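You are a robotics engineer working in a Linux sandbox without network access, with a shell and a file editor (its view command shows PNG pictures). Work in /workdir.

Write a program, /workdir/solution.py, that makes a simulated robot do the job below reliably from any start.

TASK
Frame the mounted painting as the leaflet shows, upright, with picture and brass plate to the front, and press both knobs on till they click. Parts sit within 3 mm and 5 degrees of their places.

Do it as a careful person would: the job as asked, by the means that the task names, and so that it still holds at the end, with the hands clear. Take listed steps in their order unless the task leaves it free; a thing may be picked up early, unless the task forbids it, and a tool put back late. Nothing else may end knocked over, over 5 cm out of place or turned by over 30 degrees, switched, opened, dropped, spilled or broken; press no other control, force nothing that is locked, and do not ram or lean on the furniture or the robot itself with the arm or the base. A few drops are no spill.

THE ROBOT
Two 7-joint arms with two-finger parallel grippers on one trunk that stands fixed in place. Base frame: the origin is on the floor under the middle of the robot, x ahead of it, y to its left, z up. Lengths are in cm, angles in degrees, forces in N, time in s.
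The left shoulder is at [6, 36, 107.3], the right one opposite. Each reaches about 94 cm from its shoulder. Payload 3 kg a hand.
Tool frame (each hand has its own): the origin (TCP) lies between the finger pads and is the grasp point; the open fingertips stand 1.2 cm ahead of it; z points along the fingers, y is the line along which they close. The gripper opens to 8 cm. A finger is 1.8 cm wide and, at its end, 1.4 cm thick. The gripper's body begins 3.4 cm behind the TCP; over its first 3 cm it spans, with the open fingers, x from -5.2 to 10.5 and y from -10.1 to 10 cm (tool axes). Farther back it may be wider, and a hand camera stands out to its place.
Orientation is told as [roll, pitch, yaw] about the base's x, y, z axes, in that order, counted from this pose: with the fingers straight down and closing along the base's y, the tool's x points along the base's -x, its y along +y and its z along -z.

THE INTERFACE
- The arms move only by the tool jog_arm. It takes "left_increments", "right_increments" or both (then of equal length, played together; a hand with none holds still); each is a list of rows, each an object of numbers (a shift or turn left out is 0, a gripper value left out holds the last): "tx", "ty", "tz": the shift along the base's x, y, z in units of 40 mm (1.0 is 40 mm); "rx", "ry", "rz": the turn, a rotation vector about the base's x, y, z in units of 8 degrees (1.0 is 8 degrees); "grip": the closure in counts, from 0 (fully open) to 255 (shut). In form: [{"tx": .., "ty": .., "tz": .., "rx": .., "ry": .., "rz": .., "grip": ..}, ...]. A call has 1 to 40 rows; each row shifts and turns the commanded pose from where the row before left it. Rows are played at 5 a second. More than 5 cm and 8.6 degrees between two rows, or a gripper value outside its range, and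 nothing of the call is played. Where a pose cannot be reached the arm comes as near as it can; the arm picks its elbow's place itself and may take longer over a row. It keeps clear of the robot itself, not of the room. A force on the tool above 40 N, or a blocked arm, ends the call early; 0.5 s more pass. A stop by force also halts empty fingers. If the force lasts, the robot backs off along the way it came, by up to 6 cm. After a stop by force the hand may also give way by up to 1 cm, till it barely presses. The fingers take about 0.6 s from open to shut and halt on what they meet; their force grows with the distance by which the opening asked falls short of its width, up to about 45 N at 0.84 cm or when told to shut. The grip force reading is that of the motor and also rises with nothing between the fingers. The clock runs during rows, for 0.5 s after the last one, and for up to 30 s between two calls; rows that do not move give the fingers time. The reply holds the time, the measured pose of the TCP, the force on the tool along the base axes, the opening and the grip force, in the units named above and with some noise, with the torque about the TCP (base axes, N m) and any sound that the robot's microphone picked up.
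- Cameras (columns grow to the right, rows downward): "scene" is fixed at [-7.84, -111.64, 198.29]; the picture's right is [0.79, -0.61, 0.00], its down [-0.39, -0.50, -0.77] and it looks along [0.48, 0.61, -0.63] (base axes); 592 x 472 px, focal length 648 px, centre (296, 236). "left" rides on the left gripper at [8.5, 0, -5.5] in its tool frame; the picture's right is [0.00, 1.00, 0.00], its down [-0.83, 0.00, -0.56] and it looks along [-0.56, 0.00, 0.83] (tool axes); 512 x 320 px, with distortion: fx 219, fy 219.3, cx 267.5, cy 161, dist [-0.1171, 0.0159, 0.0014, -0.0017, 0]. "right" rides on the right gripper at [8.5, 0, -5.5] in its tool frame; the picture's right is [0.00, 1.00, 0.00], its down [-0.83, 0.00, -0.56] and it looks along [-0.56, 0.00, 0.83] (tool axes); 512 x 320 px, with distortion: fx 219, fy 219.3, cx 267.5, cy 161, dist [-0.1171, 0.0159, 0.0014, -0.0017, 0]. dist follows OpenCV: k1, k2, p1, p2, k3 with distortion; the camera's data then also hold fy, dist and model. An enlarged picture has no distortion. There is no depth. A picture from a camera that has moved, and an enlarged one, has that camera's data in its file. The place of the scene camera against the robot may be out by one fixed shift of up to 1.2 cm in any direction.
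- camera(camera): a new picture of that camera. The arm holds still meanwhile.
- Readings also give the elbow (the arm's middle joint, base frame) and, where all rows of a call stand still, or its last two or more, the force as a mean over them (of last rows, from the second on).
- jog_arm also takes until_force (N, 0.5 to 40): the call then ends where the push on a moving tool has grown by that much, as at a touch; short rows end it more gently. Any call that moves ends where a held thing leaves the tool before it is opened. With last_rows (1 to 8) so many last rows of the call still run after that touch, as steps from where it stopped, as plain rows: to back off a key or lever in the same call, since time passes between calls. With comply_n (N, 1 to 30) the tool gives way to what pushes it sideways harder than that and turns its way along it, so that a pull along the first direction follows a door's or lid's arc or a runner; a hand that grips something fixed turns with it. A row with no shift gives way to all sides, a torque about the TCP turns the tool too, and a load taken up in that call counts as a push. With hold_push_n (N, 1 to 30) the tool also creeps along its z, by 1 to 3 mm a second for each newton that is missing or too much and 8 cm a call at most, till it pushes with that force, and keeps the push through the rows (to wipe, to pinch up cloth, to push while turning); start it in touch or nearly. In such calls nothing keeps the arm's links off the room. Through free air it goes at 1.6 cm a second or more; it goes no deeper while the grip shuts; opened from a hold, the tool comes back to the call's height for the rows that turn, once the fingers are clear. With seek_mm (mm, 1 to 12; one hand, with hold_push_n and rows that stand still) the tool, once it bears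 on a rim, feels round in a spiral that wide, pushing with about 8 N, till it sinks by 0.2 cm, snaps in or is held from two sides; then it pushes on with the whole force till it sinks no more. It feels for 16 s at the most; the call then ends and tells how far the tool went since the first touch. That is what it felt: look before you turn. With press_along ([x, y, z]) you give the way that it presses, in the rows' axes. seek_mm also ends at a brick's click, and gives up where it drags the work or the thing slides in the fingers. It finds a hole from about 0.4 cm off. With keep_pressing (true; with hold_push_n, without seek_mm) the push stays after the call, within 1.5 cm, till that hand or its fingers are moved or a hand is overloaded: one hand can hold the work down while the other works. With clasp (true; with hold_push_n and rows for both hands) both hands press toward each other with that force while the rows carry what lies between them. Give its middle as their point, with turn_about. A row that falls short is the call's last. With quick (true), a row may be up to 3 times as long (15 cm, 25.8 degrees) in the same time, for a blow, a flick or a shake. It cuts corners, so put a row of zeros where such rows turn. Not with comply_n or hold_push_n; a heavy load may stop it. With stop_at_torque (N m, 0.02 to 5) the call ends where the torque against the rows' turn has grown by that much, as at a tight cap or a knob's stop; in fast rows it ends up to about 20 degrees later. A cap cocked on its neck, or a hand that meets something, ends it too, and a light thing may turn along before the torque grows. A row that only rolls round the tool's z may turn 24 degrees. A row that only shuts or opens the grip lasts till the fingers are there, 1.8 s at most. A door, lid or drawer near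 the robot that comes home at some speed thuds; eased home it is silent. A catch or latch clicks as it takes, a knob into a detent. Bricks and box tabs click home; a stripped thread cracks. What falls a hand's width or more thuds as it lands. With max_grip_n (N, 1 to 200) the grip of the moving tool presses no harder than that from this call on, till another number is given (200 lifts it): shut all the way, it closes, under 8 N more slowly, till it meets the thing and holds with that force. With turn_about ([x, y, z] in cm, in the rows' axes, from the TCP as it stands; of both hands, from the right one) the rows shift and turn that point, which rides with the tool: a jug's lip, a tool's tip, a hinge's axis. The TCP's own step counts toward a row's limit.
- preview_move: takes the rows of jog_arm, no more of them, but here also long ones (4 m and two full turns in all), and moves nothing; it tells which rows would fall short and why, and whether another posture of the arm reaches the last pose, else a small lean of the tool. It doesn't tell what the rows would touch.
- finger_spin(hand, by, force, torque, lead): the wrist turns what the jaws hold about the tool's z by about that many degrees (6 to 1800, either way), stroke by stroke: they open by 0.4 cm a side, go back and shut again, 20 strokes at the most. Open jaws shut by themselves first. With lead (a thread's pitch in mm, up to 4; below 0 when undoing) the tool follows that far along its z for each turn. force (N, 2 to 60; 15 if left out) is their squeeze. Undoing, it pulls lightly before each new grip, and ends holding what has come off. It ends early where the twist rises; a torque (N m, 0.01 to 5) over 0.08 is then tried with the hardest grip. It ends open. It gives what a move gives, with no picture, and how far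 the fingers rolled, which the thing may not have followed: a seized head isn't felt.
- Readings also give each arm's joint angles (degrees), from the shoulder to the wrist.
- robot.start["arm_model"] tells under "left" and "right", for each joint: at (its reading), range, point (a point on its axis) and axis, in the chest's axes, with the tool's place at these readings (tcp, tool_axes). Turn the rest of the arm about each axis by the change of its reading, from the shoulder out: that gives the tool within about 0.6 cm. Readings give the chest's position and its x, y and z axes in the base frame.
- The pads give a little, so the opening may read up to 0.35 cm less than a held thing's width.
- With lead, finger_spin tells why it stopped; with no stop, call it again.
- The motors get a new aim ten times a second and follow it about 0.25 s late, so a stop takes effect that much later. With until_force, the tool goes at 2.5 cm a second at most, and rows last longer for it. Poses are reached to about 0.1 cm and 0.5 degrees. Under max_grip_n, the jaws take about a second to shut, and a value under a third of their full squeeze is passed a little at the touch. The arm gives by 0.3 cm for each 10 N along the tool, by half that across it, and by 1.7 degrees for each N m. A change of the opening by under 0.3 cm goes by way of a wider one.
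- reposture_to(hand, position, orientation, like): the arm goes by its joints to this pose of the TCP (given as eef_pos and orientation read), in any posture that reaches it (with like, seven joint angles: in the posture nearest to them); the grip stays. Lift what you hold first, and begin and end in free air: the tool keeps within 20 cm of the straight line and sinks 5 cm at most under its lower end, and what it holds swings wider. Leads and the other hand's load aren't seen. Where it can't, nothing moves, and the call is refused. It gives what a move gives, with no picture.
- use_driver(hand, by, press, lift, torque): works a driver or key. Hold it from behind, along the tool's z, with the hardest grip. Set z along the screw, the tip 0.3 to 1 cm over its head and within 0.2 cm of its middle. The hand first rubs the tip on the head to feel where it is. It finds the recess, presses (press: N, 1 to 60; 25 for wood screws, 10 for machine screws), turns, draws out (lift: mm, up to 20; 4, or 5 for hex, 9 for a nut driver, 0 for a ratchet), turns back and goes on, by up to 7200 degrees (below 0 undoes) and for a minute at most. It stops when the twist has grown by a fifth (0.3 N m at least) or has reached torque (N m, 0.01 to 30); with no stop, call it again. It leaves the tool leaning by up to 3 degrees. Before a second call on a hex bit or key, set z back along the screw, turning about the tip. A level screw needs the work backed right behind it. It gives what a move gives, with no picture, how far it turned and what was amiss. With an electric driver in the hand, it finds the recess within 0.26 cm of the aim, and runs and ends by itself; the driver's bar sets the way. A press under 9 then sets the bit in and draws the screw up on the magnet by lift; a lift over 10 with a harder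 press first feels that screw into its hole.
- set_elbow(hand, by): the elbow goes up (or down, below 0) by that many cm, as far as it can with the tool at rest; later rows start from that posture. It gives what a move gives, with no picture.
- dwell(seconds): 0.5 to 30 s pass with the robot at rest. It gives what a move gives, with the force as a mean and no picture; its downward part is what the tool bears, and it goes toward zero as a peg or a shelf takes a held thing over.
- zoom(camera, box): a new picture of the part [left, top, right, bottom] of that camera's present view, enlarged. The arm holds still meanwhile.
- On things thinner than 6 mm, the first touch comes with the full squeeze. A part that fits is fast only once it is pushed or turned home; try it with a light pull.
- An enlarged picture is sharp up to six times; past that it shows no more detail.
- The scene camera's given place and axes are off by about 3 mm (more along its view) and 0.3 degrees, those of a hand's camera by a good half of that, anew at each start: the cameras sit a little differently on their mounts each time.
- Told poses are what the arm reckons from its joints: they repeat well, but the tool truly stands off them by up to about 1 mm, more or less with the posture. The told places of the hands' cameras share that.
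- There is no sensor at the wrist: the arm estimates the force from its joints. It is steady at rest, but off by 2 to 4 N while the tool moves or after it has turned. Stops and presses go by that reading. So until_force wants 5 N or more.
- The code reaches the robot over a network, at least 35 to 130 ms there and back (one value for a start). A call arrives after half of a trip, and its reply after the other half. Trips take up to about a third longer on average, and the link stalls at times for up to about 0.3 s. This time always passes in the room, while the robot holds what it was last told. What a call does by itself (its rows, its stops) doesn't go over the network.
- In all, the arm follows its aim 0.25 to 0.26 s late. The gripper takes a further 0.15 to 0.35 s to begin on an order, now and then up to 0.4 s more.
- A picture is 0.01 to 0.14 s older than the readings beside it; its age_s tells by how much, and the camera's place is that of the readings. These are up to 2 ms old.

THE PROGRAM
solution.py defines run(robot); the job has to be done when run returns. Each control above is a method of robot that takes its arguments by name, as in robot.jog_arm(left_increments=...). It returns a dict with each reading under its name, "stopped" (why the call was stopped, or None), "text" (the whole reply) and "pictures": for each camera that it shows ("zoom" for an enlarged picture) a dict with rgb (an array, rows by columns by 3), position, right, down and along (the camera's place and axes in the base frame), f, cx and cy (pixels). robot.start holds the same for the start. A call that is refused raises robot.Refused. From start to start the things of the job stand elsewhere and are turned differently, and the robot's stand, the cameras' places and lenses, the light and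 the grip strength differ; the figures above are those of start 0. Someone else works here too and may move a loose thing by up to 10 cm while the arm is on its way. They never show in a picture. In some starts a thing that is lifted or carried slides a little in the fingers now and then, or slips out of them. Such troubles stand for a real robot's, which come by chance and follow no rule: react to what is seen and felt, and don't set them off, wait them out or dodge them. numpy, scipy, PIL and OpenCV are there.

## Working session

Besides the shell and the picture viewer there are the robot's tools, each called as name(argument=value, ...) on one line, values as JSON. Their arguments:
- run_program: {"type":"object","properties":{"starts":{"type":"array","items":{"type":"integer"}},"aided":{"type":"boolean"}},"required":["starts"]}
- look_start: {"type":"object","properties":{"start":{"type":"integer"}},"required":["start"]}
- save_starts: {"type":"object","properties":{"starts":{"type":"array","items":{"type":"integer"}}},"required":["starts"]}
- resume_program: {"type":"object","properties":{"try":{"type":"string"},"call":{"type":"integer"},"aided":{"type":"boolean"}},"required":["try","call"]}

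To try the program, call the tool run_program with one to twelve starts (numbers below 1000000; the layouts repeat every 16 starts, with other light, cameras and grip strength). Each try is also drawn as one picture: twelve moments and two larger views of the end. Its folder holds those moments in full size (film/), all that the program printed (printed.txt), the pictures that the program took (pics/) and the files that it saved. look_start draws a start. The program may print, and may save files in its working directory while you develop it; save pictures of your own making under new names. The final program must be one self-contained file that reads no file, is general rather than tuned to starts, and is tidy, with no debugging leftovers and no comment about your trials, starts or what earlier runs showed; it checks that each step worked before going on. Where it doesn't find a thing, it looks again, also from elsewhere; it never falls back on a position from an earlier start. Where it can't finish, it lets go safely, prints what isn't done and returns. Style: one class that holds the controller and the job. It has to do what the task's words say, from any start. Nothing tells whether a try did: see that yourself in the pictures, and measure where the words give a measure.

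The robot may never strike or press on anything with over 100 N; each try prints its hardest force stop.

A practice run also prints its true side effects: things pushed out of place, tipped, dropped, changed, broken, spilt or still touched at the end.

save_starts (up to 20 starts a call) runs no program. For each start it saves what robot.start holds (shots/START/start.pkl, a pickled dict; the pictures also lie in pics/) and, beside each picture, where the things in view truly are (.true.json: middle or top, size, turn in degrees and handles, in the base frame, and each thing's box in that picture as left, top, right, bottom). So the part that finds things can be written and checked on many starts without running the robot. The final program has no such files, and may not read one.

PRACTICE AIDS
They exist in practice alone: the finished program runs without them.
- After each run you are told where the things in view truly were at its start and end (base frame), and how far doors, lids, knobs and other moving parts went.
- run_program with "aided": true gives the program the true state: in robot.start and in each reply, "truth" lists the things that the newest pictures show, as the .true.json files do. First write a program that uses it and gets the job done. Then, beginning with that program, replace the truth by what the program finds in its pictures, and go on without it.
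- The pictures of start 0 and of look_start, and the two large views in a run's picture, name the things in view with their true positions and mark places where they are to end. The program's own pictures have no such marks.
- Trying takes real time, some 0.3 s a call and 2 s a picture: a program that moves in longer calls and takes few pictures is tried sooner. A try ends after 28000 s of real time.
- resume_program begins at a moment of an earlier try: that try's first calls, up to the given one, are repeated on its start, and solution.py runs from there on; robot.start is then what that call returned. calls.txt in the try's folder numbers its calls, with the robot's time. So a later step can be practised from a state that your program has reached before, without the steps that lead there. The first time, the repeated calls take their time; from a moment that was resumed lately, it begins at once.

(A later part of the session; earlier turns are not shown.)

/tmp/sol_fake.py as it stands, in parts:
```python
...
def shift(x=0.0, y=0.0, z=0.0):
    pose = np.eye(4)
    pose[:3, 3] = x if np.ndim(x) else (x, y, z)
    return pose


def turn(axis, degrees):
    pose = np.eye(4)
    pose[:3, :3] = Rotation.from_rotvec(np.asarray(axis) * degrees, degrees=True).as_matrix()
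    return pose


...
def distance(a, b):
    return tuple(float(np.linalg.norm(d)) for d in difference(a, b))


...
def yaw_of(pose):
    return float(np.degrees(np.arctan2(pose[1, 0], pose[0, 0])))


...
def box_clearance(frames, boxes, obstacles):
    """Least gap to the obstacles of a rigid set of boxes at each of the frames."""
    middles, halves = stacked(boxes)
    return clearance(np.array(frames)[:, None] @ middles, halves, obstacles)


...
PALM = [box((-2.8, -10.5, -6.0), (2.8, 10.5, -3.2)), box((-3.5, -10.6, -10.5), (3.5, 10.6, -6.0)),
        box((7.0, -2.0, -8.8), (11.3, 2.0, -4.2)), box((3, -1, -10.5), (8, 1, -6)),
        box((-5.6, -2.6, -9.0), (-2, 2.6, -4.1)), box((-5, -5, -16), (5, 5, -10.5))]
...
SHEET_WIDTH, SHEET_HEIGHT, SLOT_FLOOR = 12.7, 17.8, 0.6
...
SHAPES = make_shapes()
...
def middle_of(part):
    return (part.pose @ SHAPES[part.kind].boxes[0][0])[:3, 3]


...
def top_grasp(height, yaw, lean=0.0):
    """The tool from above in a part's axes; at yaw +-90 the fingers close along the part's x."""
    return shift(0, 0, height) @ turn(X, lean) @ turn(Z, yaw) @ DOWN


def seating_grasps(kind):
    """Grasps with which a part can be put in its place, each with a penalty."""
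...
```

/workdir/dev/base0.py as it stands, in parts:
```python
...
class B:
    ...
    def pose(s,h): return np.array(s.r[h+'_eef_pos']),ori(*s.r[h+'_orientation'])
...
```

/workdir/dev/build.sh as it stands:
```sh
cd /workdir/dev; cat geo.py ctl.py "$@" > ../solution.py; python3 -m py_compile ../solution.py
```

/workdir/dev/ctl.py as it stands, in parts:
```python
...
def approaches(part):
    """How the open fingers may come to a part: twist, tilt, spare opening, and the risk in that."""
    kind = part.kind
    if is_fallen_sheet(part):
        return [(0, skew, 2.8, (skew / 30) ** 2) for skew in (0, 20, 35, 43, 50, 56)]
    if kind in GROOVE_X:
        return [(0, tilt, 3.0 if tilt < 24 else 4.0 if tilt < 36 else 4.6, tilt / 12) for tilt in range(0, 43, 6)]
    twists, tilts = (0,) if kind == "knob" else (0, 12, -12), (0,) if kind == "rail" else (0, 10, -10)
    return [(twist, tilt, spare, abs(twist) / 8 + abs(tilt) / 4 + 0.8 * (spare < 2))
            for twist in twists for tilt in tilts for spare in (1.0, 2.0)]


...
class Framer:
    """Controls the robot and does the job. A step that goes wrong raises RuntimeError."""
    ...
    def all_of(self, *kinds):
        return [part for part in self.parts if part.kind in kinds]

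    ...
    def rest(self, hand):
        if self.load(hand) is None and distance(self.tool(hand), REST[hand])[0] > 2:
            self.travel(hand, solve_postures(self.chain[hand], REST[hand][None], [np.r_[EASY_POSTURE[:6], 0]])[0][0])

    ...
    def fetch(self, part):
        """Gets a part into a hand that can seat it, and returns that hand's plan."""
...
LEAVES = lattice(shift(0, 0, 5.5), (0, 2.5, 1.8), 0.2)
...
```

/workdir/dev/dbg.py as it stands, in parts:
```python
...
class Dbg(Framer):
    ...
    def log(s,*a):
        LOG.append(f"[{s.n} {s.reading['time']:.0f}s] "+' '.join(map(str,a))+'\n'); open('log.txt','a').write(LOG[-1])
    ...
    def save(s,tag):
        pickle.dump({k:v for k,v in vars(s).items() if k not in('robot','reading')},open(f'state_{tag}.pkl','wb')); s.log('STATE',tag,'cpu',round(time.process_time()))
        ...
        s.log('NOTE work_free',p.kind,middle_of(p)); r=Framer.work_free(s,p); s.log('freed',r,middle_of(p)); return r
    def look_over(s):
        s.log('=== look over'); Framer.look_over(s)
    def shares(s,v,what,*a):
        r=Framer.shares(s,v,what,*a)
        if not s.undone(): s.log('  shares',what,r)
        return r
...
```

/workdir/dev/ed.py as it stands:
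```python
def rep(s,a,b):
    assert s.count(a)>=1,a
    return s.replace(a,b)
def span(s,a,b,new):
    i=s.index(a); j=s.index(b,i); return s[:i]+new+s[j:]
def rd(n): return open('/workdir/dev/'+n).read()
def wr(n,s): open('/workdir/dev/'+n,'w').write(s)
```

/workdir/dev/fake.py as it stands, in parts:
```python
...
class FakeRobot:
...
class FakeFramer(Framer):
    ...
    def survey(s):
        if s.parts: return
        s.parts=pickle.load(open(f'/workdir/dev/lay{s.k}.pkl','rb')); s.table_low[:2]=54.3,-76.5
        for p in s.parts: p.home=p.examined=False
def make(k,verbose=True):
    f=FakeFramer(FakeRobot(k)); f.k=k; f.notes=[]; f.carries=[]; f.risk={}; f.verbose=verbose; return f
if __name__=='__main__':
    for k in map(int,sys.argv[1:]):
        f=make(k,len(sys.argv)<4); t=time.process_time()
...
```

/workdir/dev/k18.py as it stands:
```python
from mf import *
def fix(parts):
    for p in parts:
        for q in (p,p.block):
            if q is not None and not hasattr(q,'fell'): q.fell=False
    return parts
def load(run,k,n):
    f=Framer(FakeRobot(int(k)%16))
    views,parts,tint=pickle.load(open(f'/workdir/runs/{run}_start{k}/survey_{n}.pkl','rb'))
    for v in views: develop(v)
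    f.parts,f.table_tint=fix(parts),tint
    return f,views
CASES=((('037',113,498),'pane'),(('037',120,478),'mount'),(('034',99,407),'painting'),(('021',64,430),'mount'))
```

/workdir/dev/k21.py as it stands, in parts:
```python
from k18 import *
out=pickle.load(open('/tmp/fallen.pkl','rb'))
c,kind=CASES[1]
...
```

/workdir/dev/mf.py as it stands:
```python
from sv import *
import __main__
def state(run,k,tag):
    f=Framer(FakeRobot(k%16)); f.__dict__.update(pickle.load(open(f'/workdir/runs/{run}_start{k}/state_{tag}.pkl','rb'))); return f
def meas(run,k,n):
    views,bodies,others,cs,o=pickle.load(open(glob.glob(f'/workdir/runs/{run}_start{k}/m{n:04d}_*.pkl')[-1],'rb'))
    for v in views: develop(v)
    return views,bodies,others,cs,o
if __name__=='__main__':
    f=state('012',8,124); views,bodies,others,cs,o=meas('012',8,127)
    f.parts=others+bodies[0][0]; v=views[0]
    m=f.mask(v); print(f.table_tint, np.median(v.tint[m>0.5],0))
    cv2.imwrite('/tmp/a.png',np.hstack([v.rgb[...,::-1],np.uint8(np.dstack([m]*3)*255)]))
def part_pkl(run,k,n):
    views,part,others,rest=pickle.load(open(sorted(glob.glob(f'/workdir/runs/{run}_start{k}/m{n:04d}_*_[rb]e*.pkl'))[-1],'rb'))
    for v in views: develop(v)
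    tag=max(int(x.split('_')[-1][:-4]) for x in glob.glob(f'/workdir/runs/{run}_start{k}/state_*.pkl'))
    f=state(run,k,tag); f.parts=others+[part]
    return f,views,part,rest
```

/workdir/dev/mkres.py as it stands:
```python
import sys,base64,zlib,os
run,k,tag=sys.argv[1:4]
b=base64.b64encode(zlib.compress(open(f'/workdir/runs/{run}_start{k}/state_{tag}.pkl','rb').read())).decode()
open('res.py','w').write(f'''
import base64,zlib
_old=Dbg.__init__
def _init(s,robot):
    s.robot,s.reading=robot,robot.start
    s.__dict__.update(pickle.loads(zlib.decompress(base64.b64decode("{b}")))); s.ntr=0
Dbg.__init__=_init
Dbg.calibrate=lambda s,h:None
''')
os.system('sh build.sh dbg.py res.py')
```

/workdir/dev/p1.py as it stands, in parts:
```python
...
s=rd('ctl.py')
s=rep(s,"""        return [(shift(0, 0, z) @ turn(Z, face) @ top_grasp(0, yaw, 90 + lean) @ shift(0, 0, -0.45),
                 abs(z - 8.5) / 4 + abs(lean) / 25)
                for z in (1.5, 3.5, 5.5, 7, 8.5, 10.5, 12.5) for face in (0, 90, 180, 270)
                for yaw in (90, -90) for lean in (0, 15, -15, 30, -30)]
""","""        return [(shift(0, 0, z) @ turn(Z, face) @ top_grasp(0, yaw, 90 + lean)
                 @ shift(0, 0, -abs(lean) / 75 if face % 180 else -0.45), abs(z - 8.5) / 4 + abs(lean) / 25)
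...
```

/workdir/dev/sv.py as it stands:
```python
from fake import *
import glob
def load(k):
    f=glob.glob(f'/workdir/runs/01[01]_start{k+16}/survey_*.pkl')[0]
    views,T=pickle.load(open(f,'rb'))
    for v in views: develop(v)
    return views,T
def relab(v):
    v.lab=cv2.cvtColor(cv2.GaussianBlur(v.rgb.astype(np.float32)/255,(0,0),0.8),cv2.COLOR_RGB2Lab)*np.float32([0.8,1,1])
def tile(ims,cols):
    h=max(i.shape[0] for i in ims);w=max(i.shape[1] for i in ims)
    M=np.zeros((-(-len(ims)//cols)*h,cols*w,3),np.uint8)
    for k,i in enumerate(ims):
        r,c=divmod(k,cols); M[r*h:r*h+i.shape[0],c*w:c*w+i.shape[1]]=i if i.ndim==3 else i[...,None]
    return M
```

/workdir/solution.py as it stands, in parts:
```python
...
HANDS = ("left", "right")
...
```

```bash
cd /workdir/dev; export OMP_NUM_THREADS=1 OPENBLAS_NUM_THREADS=1
sed -i 's/for skew in (0, 20, 35, 43, 50, 56)\]/for skew in (0, 20, 35, 43, 50, 56, 62)]/' ctl.py
cat > k22.py <<'EOF'
from k18 import *
out=pickle.load(open('/tmp/fallen.pkl','rb'))
class G(FakeFramer):
    def drag(s,p,place,tips):
        a=middle_of(p); t=time.process_time(); r=Framer.drag(s,p,place,tips)
        if r: print('   drag',a,'->',middle_of(p),'yaw',yaw_of(p.pose@turn(Y,90)).__round__(),round(time.process_time()-t,1))
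        else: s.nd=getattr(s,'nd',0)+1
        return r
    def hand_over(s,p,g): print('   hand over'); Framer.hand_over(s,p,g)
    def report(s,e): raise e
for c,kind in [CASES[int(i)] for i in sys.argv[1:]]:
    f=G(FakeRobot(int(c[1])%16)); f.k=0; f.notes=[]; f.carries=[]; f.risk={}; f.verbose=True
    f.parts=out[c]; p=f.all_of(kind)[0]; f.table_low[:2]=(53.5,-85); f.table_high[1]=43
    for h in HANDS: f.rest(h)
    t=time.process_time()
    try: plan=f.fetch(p); print(c,'OK',plan.hand,plan.grasp[:3,3],round(time.process_time()-t),f.notes,getattr(f,'nd',0))
    except RuntimeError as e: print(c,'FAIL',e,[x.name for x in traceback.extract_tb(e.__traceback__)],round(time.process_time()-t),f.notes,getattr(f,'nd',0))
EOF
python3 k22.py 0 1 2 3
```

```text
  hold left pane at [ 0.    5.45 12.75] z [ 0. -1.  0.] tool [75.99 11.27 86.83] [ 0.49  0.03 -0.87] q [ 16.  40.   3.  98. -42.  18. -43.] cpu 1.0
   hand over
  hold right pane at [-0.  -0.  15.1] z [-0. -0. -1.] tool [ 69.37  11.81 103.76] [ 0.12  0.45 -0.88] q [ 23.  37.  15.  78.  13.  45. -63.] cpu 2.5
('037', 113, 498) OK right [-0.  -0.  15.1] 2 ['pane l (0, 50) y5 c5.2'] 0
  hold left mount at [-0.   -5.15  0.9 ] z [-0. -0.  1.] tool [83.59 12.35 92.26] [ 0.46 -0.23 -0.86] q [  8.  46.  11.  85.  -4.  20. -71.] cpu 3.1
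   hand over
  hold right mount at [-0.    0.   15.55] z [ 0. -0. -1.] tool [ 68.9  -13.05 102.85] [ 0.26  0.91 -0.32] q [  6.  19.   3. 114.  91.  59.  44.] cpu 5.1
('037', 120, 478) OK right [-0.    0.   15.55] 2 ['mount l (0, 62) y-5 c7.0'] 0
   drag [77.54 -5.74 76.38] -> [ 79.  -22.5  75.1] yaw 141 0.1
  hold right rail at [-0.  -0.   1.5] z [ 0. -0. -1.] tool [ 59.96 -30.05  76.5 ] [ 0. -0. -1.] q [  4.  32.   2. 127.  -3.  22. -78.] cpu 8.5
   drag [ 79.  -22.5  75.1] -> [ 67.  -28.5  75.1] yaw 96 0.4
   drag [ 67.  -28.5  75.1] -> [ 57.  -28.5  75.1] yaw 96 0.1
  hold right painting at [-0.   -5.15  0.9 ] z [-0.  0.  1.] tool [ 51.82 -28.52  89.11] [ 0.06 -0.56 -0.83] q [ 15.   9.   3. 137. -45.  52.  46.] cpu 12.4
   hand over
  hold left painting at [-0.  -0.  15.1] z [ 0.  0. -1.] tool [ 67.58  14.47 106.57] [ 0.04 -0.99 -0.15] q [   2.   22.    1.  108.   86.   81. -132.] cpu 14.3
('034', 99, 407) OK left [-0.  -0.  15.1] 9 ['park rail [ 60. -70.]', 'painting r (0, 56) y-5 c6.6'] 0
  hold left mount at [ 0.    2.57 16.9 ] z [-0.  0. -1.] tool [65.32 -3.95 93.9 ] [ 0.05 -0.   -1.  ] q [ 27.  36.   8.  87.  -8.  55. -56.] cpu 14.8
('021', 64, 430) OK left [ 0.   -2.57 16.9 ] 1 [] 0
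```

```bash
cd /workdir/dev; python3 - <<'EOF'
from ed import *
s=rd('mkres.py')
s=rep(s,"s.ntr=0\n","s.ntr=0\n    for p in s.parts:\n        for q in (p,p.block):\n            if q is not None and not hasattr(q,'fell'): q.fell=False\n")
wr('mkres.py',s)
s=rd('dbg.py')
s=rep(s,"    def look_over(s):","""    def drag(s,p,place,tips):
        a=middle_of(p); r=Framer.drag(s,p,place,tips)
        if r: s.log('NOTE dragged' if p.kind!='plinth' else 'dragged',p.kind,a,'->',middle_of(p),'miss',distance(p.pose,place))
        return r
    def retrieve(s,p):
        s.save(f'{s.n}'); s.log('NOTE retrieve',p.kind,middle_of(p),p.pose[:3,0]); Framer.retrieve(s,p)
    def find_picture(s,p,v):
        a=p.pose; Framer.find_picture(s,p,v); s.log('NOTE picture',round(distance(a,p.pose)[1]),s.shares(v,'leaves',p.pose,LEAVES))
    def look_over(s):""")
wr('dbg.py',s)
EOF
for c in 037_start113:470 037_start120:450 034_start99 021_start64; do d=../runs/${c%%:*}; echo $c; ls $d | grep state_ | tr '\n' ' '; grep -m3 TROUBLE $d/log.txt | cut -c1-150; done; sed -n 466,473p ../runs/037_start113/calls.txt | cut -c1-150;  sed -n 446,453p ../runs/037_start120/calls.txt | cut -c1-150; grep -n "MAXT" dbg.py
```

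```text
037_start113:470
state_1034.pkl state_1090.pkl state_1149.pkl state_1207.pkl state_150.pkl state_188.pkl state_248.pkl state_304.pkl state_363.pkl state_409.pkl state_454.pkl state_470.pkl state_538.pkl state_600.pkl state_658.pkl state_719.pkl state_786.pkl state_848.pkl state_909.pkl state_969.pkl [150 256s] TROUBLE the fingers missed the plinth ['place_plinth', '<genexpr>', 'drag']
[470 728s] TROUBLE the pane slipped out of the right hand ['present', 'travel', '<genexpr>', 'swing', 'check_loads']
[538 835s] TROUBLE the pane is nowhere to be seen []
037_start120:450
state_1059.pkl state_1121.pkl state_1182.pkl state_144.pkl state_213.pkl state_272.pkl state_347.pkl state_389.pkl state_433.pkl state_450.pkl state_517.pkl state_580.pkl state_638.pkl state_700.pkl state_761.pkl state_821.pkl state_881.pkl state_938.pkl state_995.pkl [144 251s] TROUBLE the knob slipped out of the right hand ['set_down', 'travel', '<genexpr>', 'swing', 'check_loads']
[450 709s] TROUBLE the mount slipped out of the left hand ['present', 'travel', '<genexpr>', 'swing', 'check_loads']
[517 824s] TROUBLE the mount is nowhere to be seen []
034_start99
state_1049.pkl state_1106.pkl state_158.pkl state_212.pkl state_227.pkl state_253.pkl state_308.pkl state_361.pkl state_380.pkl state_446.pkl state_510.pkl state_575.pkl state_636.pkl state_693.pkl state_754.pkl state_813.pkl state_871.pkl state_934.pkl state_992.pkl [227 384s] TROUBLE the pane is not where it was ['slide_aside', 'slide_aside', 'refind', 'hush', 'refind']
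[380 610s] TROUBLE the painting slipped out of the right hand ['present', 'travel', '<genexpr>', 'swing', 'check_loads']
[446 720s] TROUBLE the painting is nowhere to be seen []
021_start64
state_1021.pkl state_1083.pkl state_1142.pkl state_173.pkl state_227.pkl state_286.pkl state_341.pkl state_385.pkl state_402.pkl state_474.pkl state_540.pkl state_603.pkl state_664.pkl state_723.pkl state_785.pkl state_846.pkl state_905.pkl state_963.pkl [402 610s] TROUBLE the mount slipped out of the left hand ['present', 'travel', '<genexpr>', 'swing', 'check_loads']
[474 736s] TROUBLE the mount is nowhere to be seen []
[540 849s] TROUBLE the mount is nowhere to be seen []
466 719.9 s zoom
467 721.3 s jog_arm
468 723.5 s jog_arm
469 726.4 s reposture_to
470 728.3 s jog_arm
471 729.6 s reposture_to
472 731.0 s reposture_to
473 732.3 s reposture_to
446 704.3 s jog_arm
447 705.7 s reposture_to
448 706.8 s reposture_to
449 708.0 s reposture_to
450 709.2 s jog_arm
451 710.6 s reposture_to
452 712.7 s reposture_to
453 714.0 s reposture_to
83:        if s.ntr>=MAXT : raise SystemError('stop')
140:MAXT=14
```

```bash
cd /workdir/dev; cat > stop.py <<'EOF'

MAXT=5
_inst=Dbg.install
def _install(s,part):
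    _inst(s,part)
    if part.fell: s.log('NOTE recovered',part.kind); raise SystemError('stop')
Dbg.install=_install
EOF
sed -i "s/os.system('sh build.sh dbg.py res.py')/os.system('sh build.sh dbg.py res.py '+' '.join(sys.argv[4:]))/" mkres.py; python3 mkres.py 037 113 470 stop.py; ls -la ../solution.py
```

```text
-rw-r--r-- 1 agent agent 1070189 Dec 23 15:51 ../solution.py
```

resume_program(try="037_start113", call=470)

```text
start 113: the program ran to its end; ended at 872 s after 98 calls; force stops 0; side effects: none; picture: runs/040_start113/film.png
truly, at the start (base frame, cm): frame plinth middle [77.9, -19.0, 76.2], turned -92.0 degrees; grooved post middle [70.6, 2.7, 76.6], turned -117.0 degrees; grooved post middle [71.7, -36.6, 76.6], turned -98.0 degrees; clear pane middle [76.4, -55.0, 84.5], turned -93.0 degrees; window mount middle [72.0, 16.9, 84.5], turned -65.0 degrees; mounted painting middle [91.5, -26.3, 84.5], turned -99.0 degrees; backing board middle [86.8, 10.1, 84.5], turned -97.0 degrees; top rail middle [62.9, -14.8, 75.7], turned -94.0 degrees; brass knob middle [68.3, -11.7, 76.1], turned -103.0 degrees; brass knob middle [69.9, -17.0, 76.1], turned -98.0 degrees; slotted block middle [71.8, 16.8, 76.3], turned -65.0 degrees; slotted block middle [76.6, -55.0, 76.3], turned -93.0 degrees; slotted block middle [91.4, -26.2, 76.3], turned -99.0 degrees; slotted block middle [86.6, 10.1, 76.3], turned -97.0 degrees
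truly, at the end (base frame, cm): frame plinth middle [64.5, -6.5, 76.2], turned -94.0 degrees; grooved post middle [65.0, 0.4, 86.6], turned -95.0 degrees; grooved post middle [63.9, -13.4, 86.6], turned 86.0 degrees; clear pane middle [63.5, -6.3, 86.3], turned 85.0 degrees; window mount middle [64.1, -6.5, 86.3], turned -94.0 degrees; mounted painting middle [64.7, -6.5, 86.3], turned -94.0 degrees; backing board middle [65.5, -6.6, 86.3], turned -94.0 degrees; top rail middle [64.0, -50.1, 75.7], turned -94.0 degrees; brass knob middle [70.0, -32.2, 76.1], turned -103.0 degrees; brass knob middle [68.0, -66.0, 76.1], turned -119.0 degrees; slotted block middle [72.0, 16.9, 76.3], turned -64.0 degrees; slotted block middle [86.3, 10.2, 76.3], turned -97.0 degrees; slotted block middle [90.7, -26.1, 76.3], turned -98.0 degrees
[505 785s] NOTE retrieve pane [75.24  8.55 77.1 ] [-0.2   0.11 -0.97]
[568 872s] NOTE recovered pane
 undone ['rail', 'knob', 'knob'] []
```

```bash
cd /workdir/dev; grep -v "   fit\|settled" ../runs/040_start113/log.txt | cut -c1-230 | head -50; python3 mkres.py 037 120 450 stop.py; ls -la ../solution.py
```

```text
[498 769s] SURVEY 15 [('leaflet', [108.4, -8.5, 88.2]), ('plinth', [64.5, -6.4, 76.1]), ('block', [76.6, -55.1, 76.3]), ('block', [71.9, 16.8, 76.1]), ('block', [86.4, 10.1, 76.3]), ('block', [90.8, -26.2, 76.3]), ('rail', [64.1, 
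[505 785s]    m0505_092_pane_refind 1.0 [ 0.11  0.13 -0.26 -0.19  1.08  0.12] up 0.1
[505 785s] examined pane [75.24  8.55 77.1 ] turned 1 up 0.1 [0.99, 0.99, 1.0, 0.99, 1.0, 1.0]
[505 785s] STATE 505 cpu 9
[505 785s] === install pane
[505 785s] STATE 505 cpu 10
[505 785s] NOTE retrieve pane [75.24  8.55 77.1 ] [-0.2   0.11 -0.97]
[505 785s]   grip pane left (0, 50) [ 0.    5.45 12.75] 5.3
[510 793s]    m0510_093_pane_refind 1.0 [ 0.03 -0.14 -0.17  0.38 -0.19 -0.18] up 0.1
[512 798s]     jog left {'until_force': 9} [70.42, 12.62, 78.91] F [0.7, 0.5, -0.4] w 3.0 []
[513 798s]    m0513_094_pane_still 1.0 74 [ 0.14 -0.07 -0.23  0.44 -0.85  0.4 ]
[516 804s] hold left pane at [-0.    5.16 12.8 ] z [-0. -1.  0.] w 0.14 tool [76.12 11.34 86.  ] q [ 15.  42.   4.  97. -41.  20. -45.]
[524 816s]    m0524_095_pane_best 0.99 [-0.34 -0.01 -0.5   0.   -6.46  0.01] 
[529 824s]    m0529_096_pane_best 0.08 [0. 0. 0. 0. 0. 0.] 
[531 827s]     jog right {'until_force': 9} [71.04, 1.01, 103.01] F [2.0, -1.8, -0.6] w 2.7 []
[532 828s] hold right pane at [-0.    0.04 15.08] z [-0.   -0.01 -1.  ] w 0.16 tool [ 71.02   1.01 103.01] q [ 13.  37.  10.  78.  43.  66. -98.]
[550 850s]    m0550_097_pane_best 1.04 [ 0.15 -0.01 -0.02  0.01  0.26 -0.01] 
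[552 854s]     jog right {'until_force': 8} [63.35, -6.33, 110.98] F [-0.4, 0.6, 0.1] w 0.16 []
[555 854s]    m0555_099_pane_best 1.05 [ 0.01 -0.02  0.13  0.03 -0.44 -0.01] 
[558 860s]     jog right {'until_force': 6} [63.35, -6.96, 110.18] F [-0.9, 0.9, -0.6] w 0.16 []
[559 863s]     jog right {'until_force': 8} [63.43, -6.48, 109.35] F [1.0, -0.6, -0.9] w 0.16 []
[562 863s]    m0562_101_pane_best 1.06 [-0.   -0.01  0.14  0.01 -0.15 -0.01] 
[562 863s] TAP pane right [0. 0.] in depth 0.9 foot [-0.02 -0.05] [0.6  0.44 0.1 ]
[563 869s]     jog right {'until_force': 9} [63.36, -6.25, 96.63] F [-0.6, 0.3, 0.3] w 0.16 []
[568 872s]    m0568_106_pane_best 1.01 [ 0.04 -0.    0.09  0.02 -0.07 -0.05] 
[568 872s] seat pane [1.01 0.09]
[568 872s] NOTE recovered pane
-rw-r--r-- 1 agent agent 1108777 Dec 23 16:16 ../solution.py
```

resume_program(try="037_start120", call=450)

```text
start 120: the program ran to its end; ended at 1056 s after 211 calls; force stops 0; side effects: none; picture: runs/041_start120/film.png
truly, at the start (base frame, cm): frame plinth middle [79.6, -14.7, 76.2], turned -106.0 degrees; grooved post middle [77.2, -0.6, 76.6], turned -89.0 degrees; grooved post middle [70.0, -30.9, 76.6], turned -87.0 degrees; clear pane middle [65.1, -42.4, 84.5], turned -126.0 degrees; window mount middle [66.5, 22.0, 84.5], turned -88.0 degrees; mounted painting middle [82.5, -43.1, 84.5], turned -92.0 degrees; backing board middle [84.8, 8.9, 84.5], turned -66.0 degrees; top rail middle [60.1, -17.3, 75.7], turned -92.0 degrees; brass knob middle [67.9, -8.2, 76.1], turned -119.0 degrees; brass knob middle [68.1, -15.3, 76.1], turned -82.0 degrees; slotted block middle [66.4, 22.0, 76.3], turned -88.0 degrees; slotted block middle [65.3, -42.4, 76.3], turned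 -126.0 degrees; slotted block middle [84.7, 8.8, 76.3], turned -66.0 degrees
truly, at the end (base frame, cm): frame plinth middle [64.6, -6.4, 76.2], turned -89.0 degrees; grooved post middle [64.4, 0.6, 86.6], turned -89.0 degrees; grooved post middle [64.7, -13.3, 86.6], turned 91.0 degrees; clear pane middle [71.4, -47.1, 84.5], turned -126.0 degrees; window mount middle [64.2, -6.4, 86.3], turned 92.0 degrees; mounted painting middle [64.8, -6.4, 86.3], turned -89.0 degrees; backing board middle [65.5, -6.3, 86.3], turned -89.0 degrees; top rail middle [76.0, -60.0, 75.7], turned -93.0 degrees; brass knob middle [60.0, -26.0, 76.1], turned -119.0 degrees; brass knob middle [67.9, -65.1, 76.0], turned -114.0 degrees; slotted block middle [84.5, 8.7, 76.3], turned -65.0 degrees; slotted block middle [66.3, 22.0, 76.3], turned -87.0 degrees
[485 771s] NOTE retrieve mount [82.64 13.67 76.52] [-0.   -0.24 -0.97]
[505 807s]    m0505_084_mount_best 0.77 [ 0.58 -0.01  1.5   0.02  1.1   0.01] NOTE slid
[513 821s] TROUBLE the right hand missed the mount ['install', 'install', 'present', 'fetch', 'hand_over']
[549 894s] TROUBLE the right hand missed the mount ['install', 'install', 'present', 'fetch', 'hand_over']
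[569 927s]    m0569_088_mount_best 0.91 [ -9.82  -0.02  -0.03   0.03 -30.93   0.01] NOTE slid
[582 948s] TROUBLE the right hand missed the mount ['install', 'install', 'present', 'fetch', 'hand_over']
[601 976s]    m0601_090_mount_best 1.05 [-1.03 -0.02 -0.21  0.02 -3.11  0.02] NOTE slid
[661 1056s] NOTE recovered mount
 undone ['pane', 'rail', 'knob', 'knob'] []
```

```bash
cd /workdir/dev; grep -v "   fit\|settled\|STATE" ../runs/041_start120/log.txt | cut -c1-200 | sed -n 3,60p; python3 - <<'EOF'
from sv import *
import glob
fs=sorted(glob.glob('/workdir/runs/041_start120/m*_mount_best.jpg'))[:9]; print([f.split('/')[-1] for f in fs])
cv2.imwrite('/tmp/a.png',tile([cv2.resize(cv2.imread(f),(480,320)) for f in fs],3))
EOF
```

```text
[485 771s] examined mount [82.64 13.67 76.52] turned 0 up 0.0 [0.99, 1.0, 0.98, 0.94, 1.0, 0.95]
[485 771s] === install mount
[485 771s] NOTE retrieve mount [82.64 13.67 76.52] [-0.   -0.24 -0.97]
[485 771s]   grip mount left (0, 62) [ 0.    5.15 16.9 ] 7.2
[490 779s]    m0490_082_mount_refind 1.0 [ 0.01 -0.16  0.02  0.01 -0.03  0.  ] up -0.0
[492 783s]     jog left {'until_force': 9} [74.32, 8.8, 78.39] F [-0.9, -1.3, 1.3] w 2.99 []
[493 783s]    m0493_083_mount_still 1.0 205 [-0.01  0.06  0.19  0.07 -0.4   0.04]
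[496 793s] hold left mount at [ 0.    5.05 16.81] z [-0.   -0.01 -1.  ] w 0.13 tool [83.6  12.17 92.15] q [  6.  46.  13.  84.  -8.  21. -68.]
[505 807s]    m0505_084_mount_best 0.77 [ 0.58 -0.01  1.5   0.02  1.1   0.01] NOTE slid
[510 816s]    m0510_085_mount_best 0.08 [0. 0. 0. 0. 0. 0.] 
[512 820s]     jog right {'until_force': 9} [71.34, 6.91, 100.82] F [-0.7, 1.4, 1.7] w 2.68 ['stopped in row 5 (right hand): the force on the tool changed by as much as was asked; the commanded pose n
[513 821s] TROUBLE the right hand missed the mount ['install', 'install', 'present', 'fetch', 'hand_over']
[530 849s] SURVEY 15 [('leaflet', [101.4, -25.4, 88.2]), ('plinth', [64.5, -6.4, 76.1]), ('block', [66.3, 22.0, 76.3]), ('block', [84.4, 8.8, 76.3]), ('block', [82.4, -43.2, 76.3]), ('pane', [71.4, -4
[530 849s] === install mount
[538 861s]    m0538_086_mount_best 1.03 [-0.47 -0.    0.12  0.01 -1.64  0.01] 
[544 887s]    m0544_087_mount_best 0.08 [0. 0. 0. 0. 0. 0.] 
[546 890s]     jog right {'until_force': 9} [67.31, 10.85, 100.77] F [-2.2, -3.8, 1.5] w 2.73 []
[549 894s] TROUBLE the right hand missed the mount ['install', 'install', 'present', 'fetch', 'hand_over']
[563 917s] SURVEY 15 [('leaflet', [101.4, -25.4, 88.2]), ('plinth', [64.5, -6.4, 76.1]), ('block', [66.3, 22.0, 76.3]), ('block', [84.4, 8.8, 76.3]), ('block', [82.4, -43.2, 76.3]), ('pane', [71.4, -4
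[563 917s] === install mount
[569 927s]    m0569_088_mount_best 0.91 [ -9.82  -0.02  -0.03   0.03 -30.93   0.01] NOTE slid
[579 943s]    m0579_089_mount_best 0.08 [0. 0. 0. 0. 0. 0.] 
[581 946s]     jog right {'until_force': 9} [74.5, 1.63, 106.69] F [0.4, -0.3, 1.2] w 2.76 ['stopped in row 6 (right hand): the force on the tool changed by as much as was asked; the commanded pose no
[582 948s] TROUBLE the right hand missed the mount ['install', 'install', 'present', 'fetch', 'hand_over']
[597 969s] SURVEY 15 [('leaflet', [101.4, -25.4, 88.2]), ('plinth', [64.5, -6.4, 76.1]), ('block', [66.3, 22.0, 76.3]), ('block', [84.4, 8.8, 76.3]), ('block', [82.4, -43.2, 76.3]), ('pane', [71.4, -4
[597 969s] === install mount
[601 976s]    m0601_090_mount_best 1.05 [-1.03 -0.02 -0.21  0.02 -3.11  0.02] NOTE slid
[605 982s]    m0605_091_mount_best 0.08 [0. 0. 0. 0. 0. 0.] 
[607 985s]     jog right {'until_force': 9} [76.06, -9.47, 100.05] F [-0.8, 0.6, -1.0] w 2.68 []
[608 986s] hold right mount at [ 0.   -4.92 12.06] z [-0.    0.87 -0.5 ] w 0.16 tool [ 76.04  -9.46 100.09] q [   4.   44.    6.   76.   61.   75. -127.]
[619 1002s]    m0619_092_mount_best 1.03 [-0.05 -0.01  0.01  0.01  0.17 -0.01] 
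[626 1012s]    m0626_093_mount_best 0.08 [0. 0. 0. 0. 0. 0.] 
[628 1016s]     jog left {'until_force': 9} [68.71, -5.05, 113.87] F [-1.6, 1.3, 1.0] w 2.68 []
[629 1017s] hold left mount at [ 0.    2.97 15.46] z [ 0. -0. -1.] w 0.13 tool [ 68.69  -5.05 113.86] q [ 22.  26.  11.  80.  14.  58. -72.]
[643 1033s]    m0643_094_mount_best 1.01 [-0.04  0.02  0.05 -0.03  0.24  0.  ] 
[645 1037s]     jog left {'until_force': 8} [64.18, -3.32, 111.5] F [-3.4, -1.2, 1.2] w 0.13 []
[648 1037s]    m0648_096_mount_best 0.98 [ 0.05  0.04  0.07 -0.05  0.07  0.  ] 
[651 1043s]     jog left {'until_force': 6} [64.2, -2.7, 110.64] F [-0.4, 2.7, 1.5] w 0.13 []
[652 1046s]     jog left {'until_force': 8} [64.1, -3.21, 109.95] F [0.8, -0.3, 0.4] w 0.13 []
[655 1046s]    m0655_098_mount_best 1.02 [ 0.02  0.03 -0.11 -0.04  0.12  0.01] 
[655 1046s] TAP mount left [0. 0.] in depth 0.88 foot [-0.07  0.1 ] [-0.11  0.   -0.21]
[656 1053s]     jog left {'until_force': 9} [64.2, -3.43, 96.76] F [-0.5, -1.0, -2.5] w 0.13 []
[661 1056s]    m0661_103_mount_best 1.01 [-0.01 -0.05  0.07  0.01  0.14  0.03] 
[661 1056s] seat mount [1.01 0.07]
[661 1056s] NOTE recovered mount
['m0505_084_mount_best.jpg', 'm0510_085_mount_best.jpg', 'm0538_086_mount_best.jpg', 'm0544_087_mount_best.jpg', 'm0569_088_mount_best.jpg', 'm0579_089_mount_best.jpg', 'm0601_090_mount_best.jpg', 'm0605_091_mount_best.jpg', 'm0619_092_mount_best.jpg']
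```

View /tmp/a.png

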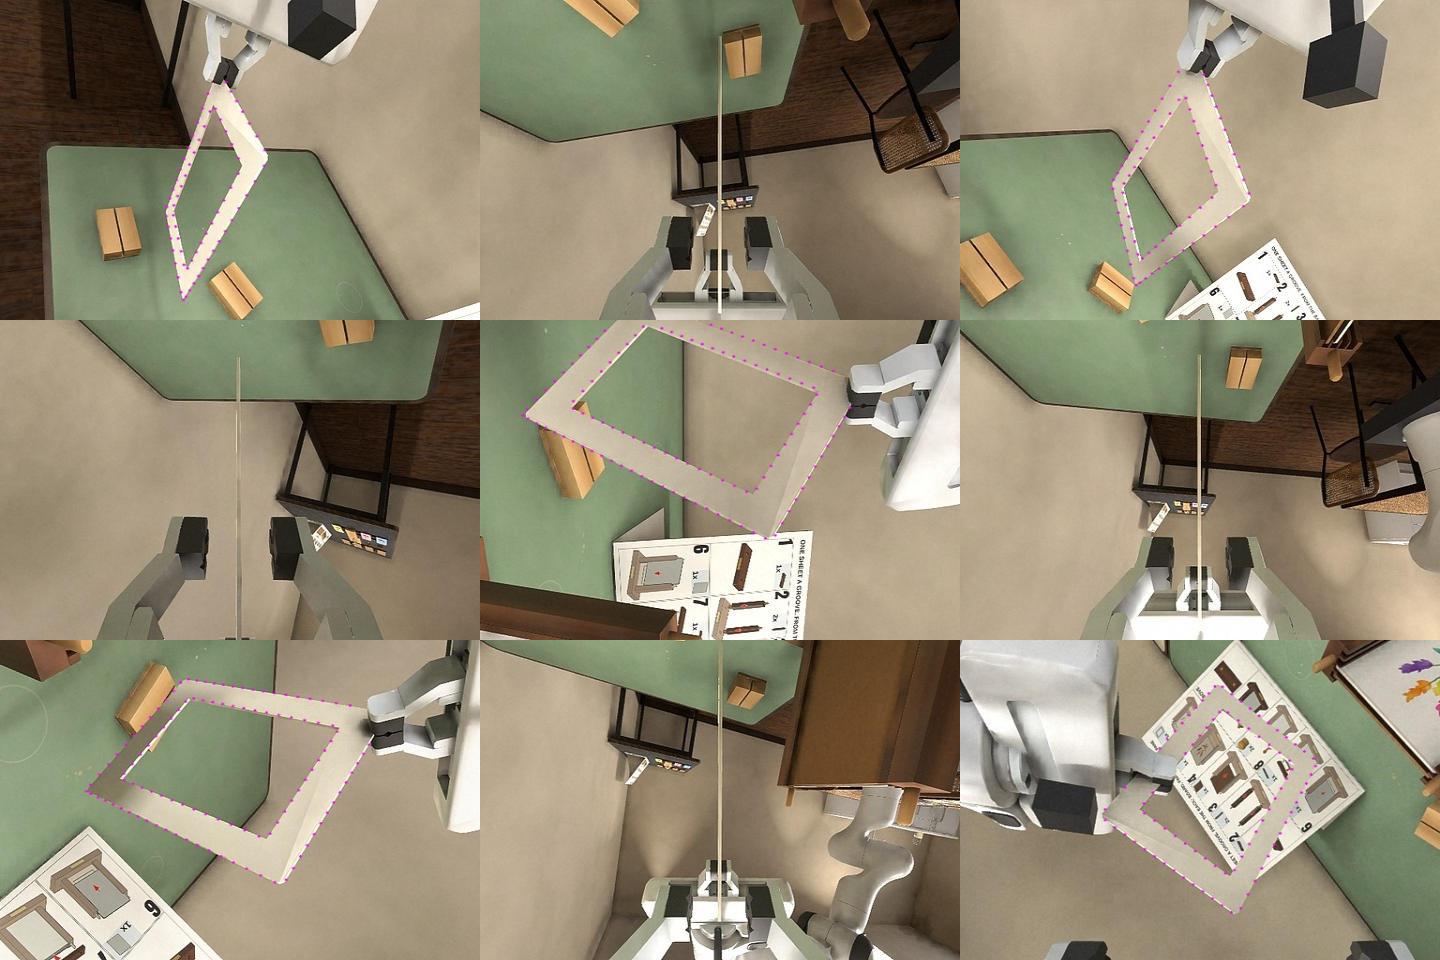

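```bash
cd /workdir/dev; export OMP_NUM_THREADS=1 OPENBLAS_NUM_THREADS=1
python3 - <<'EOF'
from fake import *
for z in (3,6,9,12,15):
    print(z,[ (lean,yaw,round(float(box_clearance([shift(0,SHEET_WIDTH/2-1.4,0)@top_grasp(z,yaw,-lean)],PALM,SHAPES['pane'].boxes)[0]),1)) for lean in (30,45,60,75,90,105,120,135) for yaw in (90,-90)])
print([round(float(box_clearance([g],PALM,SHAPES['pane'].boxes)[0]),1) for g,_ in seating_grasps('pane')])
EOF
```

```text
3 [(30, 90, -2.2), (30, -90, -2.7), (45, 90, -2.1), (45, -90, -2.5), (60, 90, -2.1), (60, -90, -0.6), (75, 90, -0.3), (75, -90, 1.0), (90, 90, 1.8), (90, -90, 1.8), (105, 90, 1.1), (105, -90, 1.1), (120, 90, 0.5), (120, -90, 0.5), (135, 90, 0.1), (135, -90, 0.1)]
6 [(30, 90, -2.2), (30, -90, -2.7), (45, 90, -2.1), (45, -90, -2.5), (60, 90, -2.1), (60, -90, -0.6), (75, 90, -0.2), (75, -90, 1.0), (90, 90, 1.8), (90, -90, 1.8), (105, 90, 1.0), (105, -90, 1.0), (120, 90, -0.1), (120, -90, -0.0), (135, 90, -1.1), (135, -90, -1.1)]
9 [(30, 90, -2.2), (30, -90, -2.7), (45, 90, -1.1), (45, -90, -2.5), (60, 90, -0.6), (60, -90, -0.6), (75, 90, 0.6), (75, -90, 1.0), (90, 90, 1.8), (90, -90, 1.8), (105, 90, 1.0), (105, -90, 0.5), (120, 90, -0.6), (120, -90, -0.8), (135, 90, -2.5), (135, -90, -1.1)]
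12 [(30, 90, -2.2), (30, -90, -2.2), (45, 90, -1.1), (45, -90, -1.1), (60, 90, -0.0), (60, -90, -0.0), (75, 90, 1.0), (75, -90, 1.0), (90, 90, 1.8), (90, -90, 1.8), (105, 90, 1.0), (105, -90, -0.3), (120, 90, -0.6), (120, -90, -2.1), (135, 90, -2.5), (135, -90, -2.1)]
15 [(30, 90, 0.1), (30, -90, 0.1), (45, 90, 0.2), (45, -90, 0.2), (60, 90, 0.6), (60, -90, 0.6), (75, 90, 1.1), (75, -90, 1.1), (90, 90, 1.8), (90, -90, 1.8), (105, 90, 1.0), (105, -90, -0.3), (120, 90, -0.6), (120, -90, -2.1), (135, 90, -2.5), (135, -90, -2.1)]
[0.5, 1.3, 0.6, 0.6, 0.5, 1.3, 0.6, 0.6, 0.5, 1.3, 0.4, 0.6, 0.5, 1.3, 0.6, 0.6, 0.5, 1.3, 0.6, 0.6, 0.5, 1.3, 0.6, 0.4]
```

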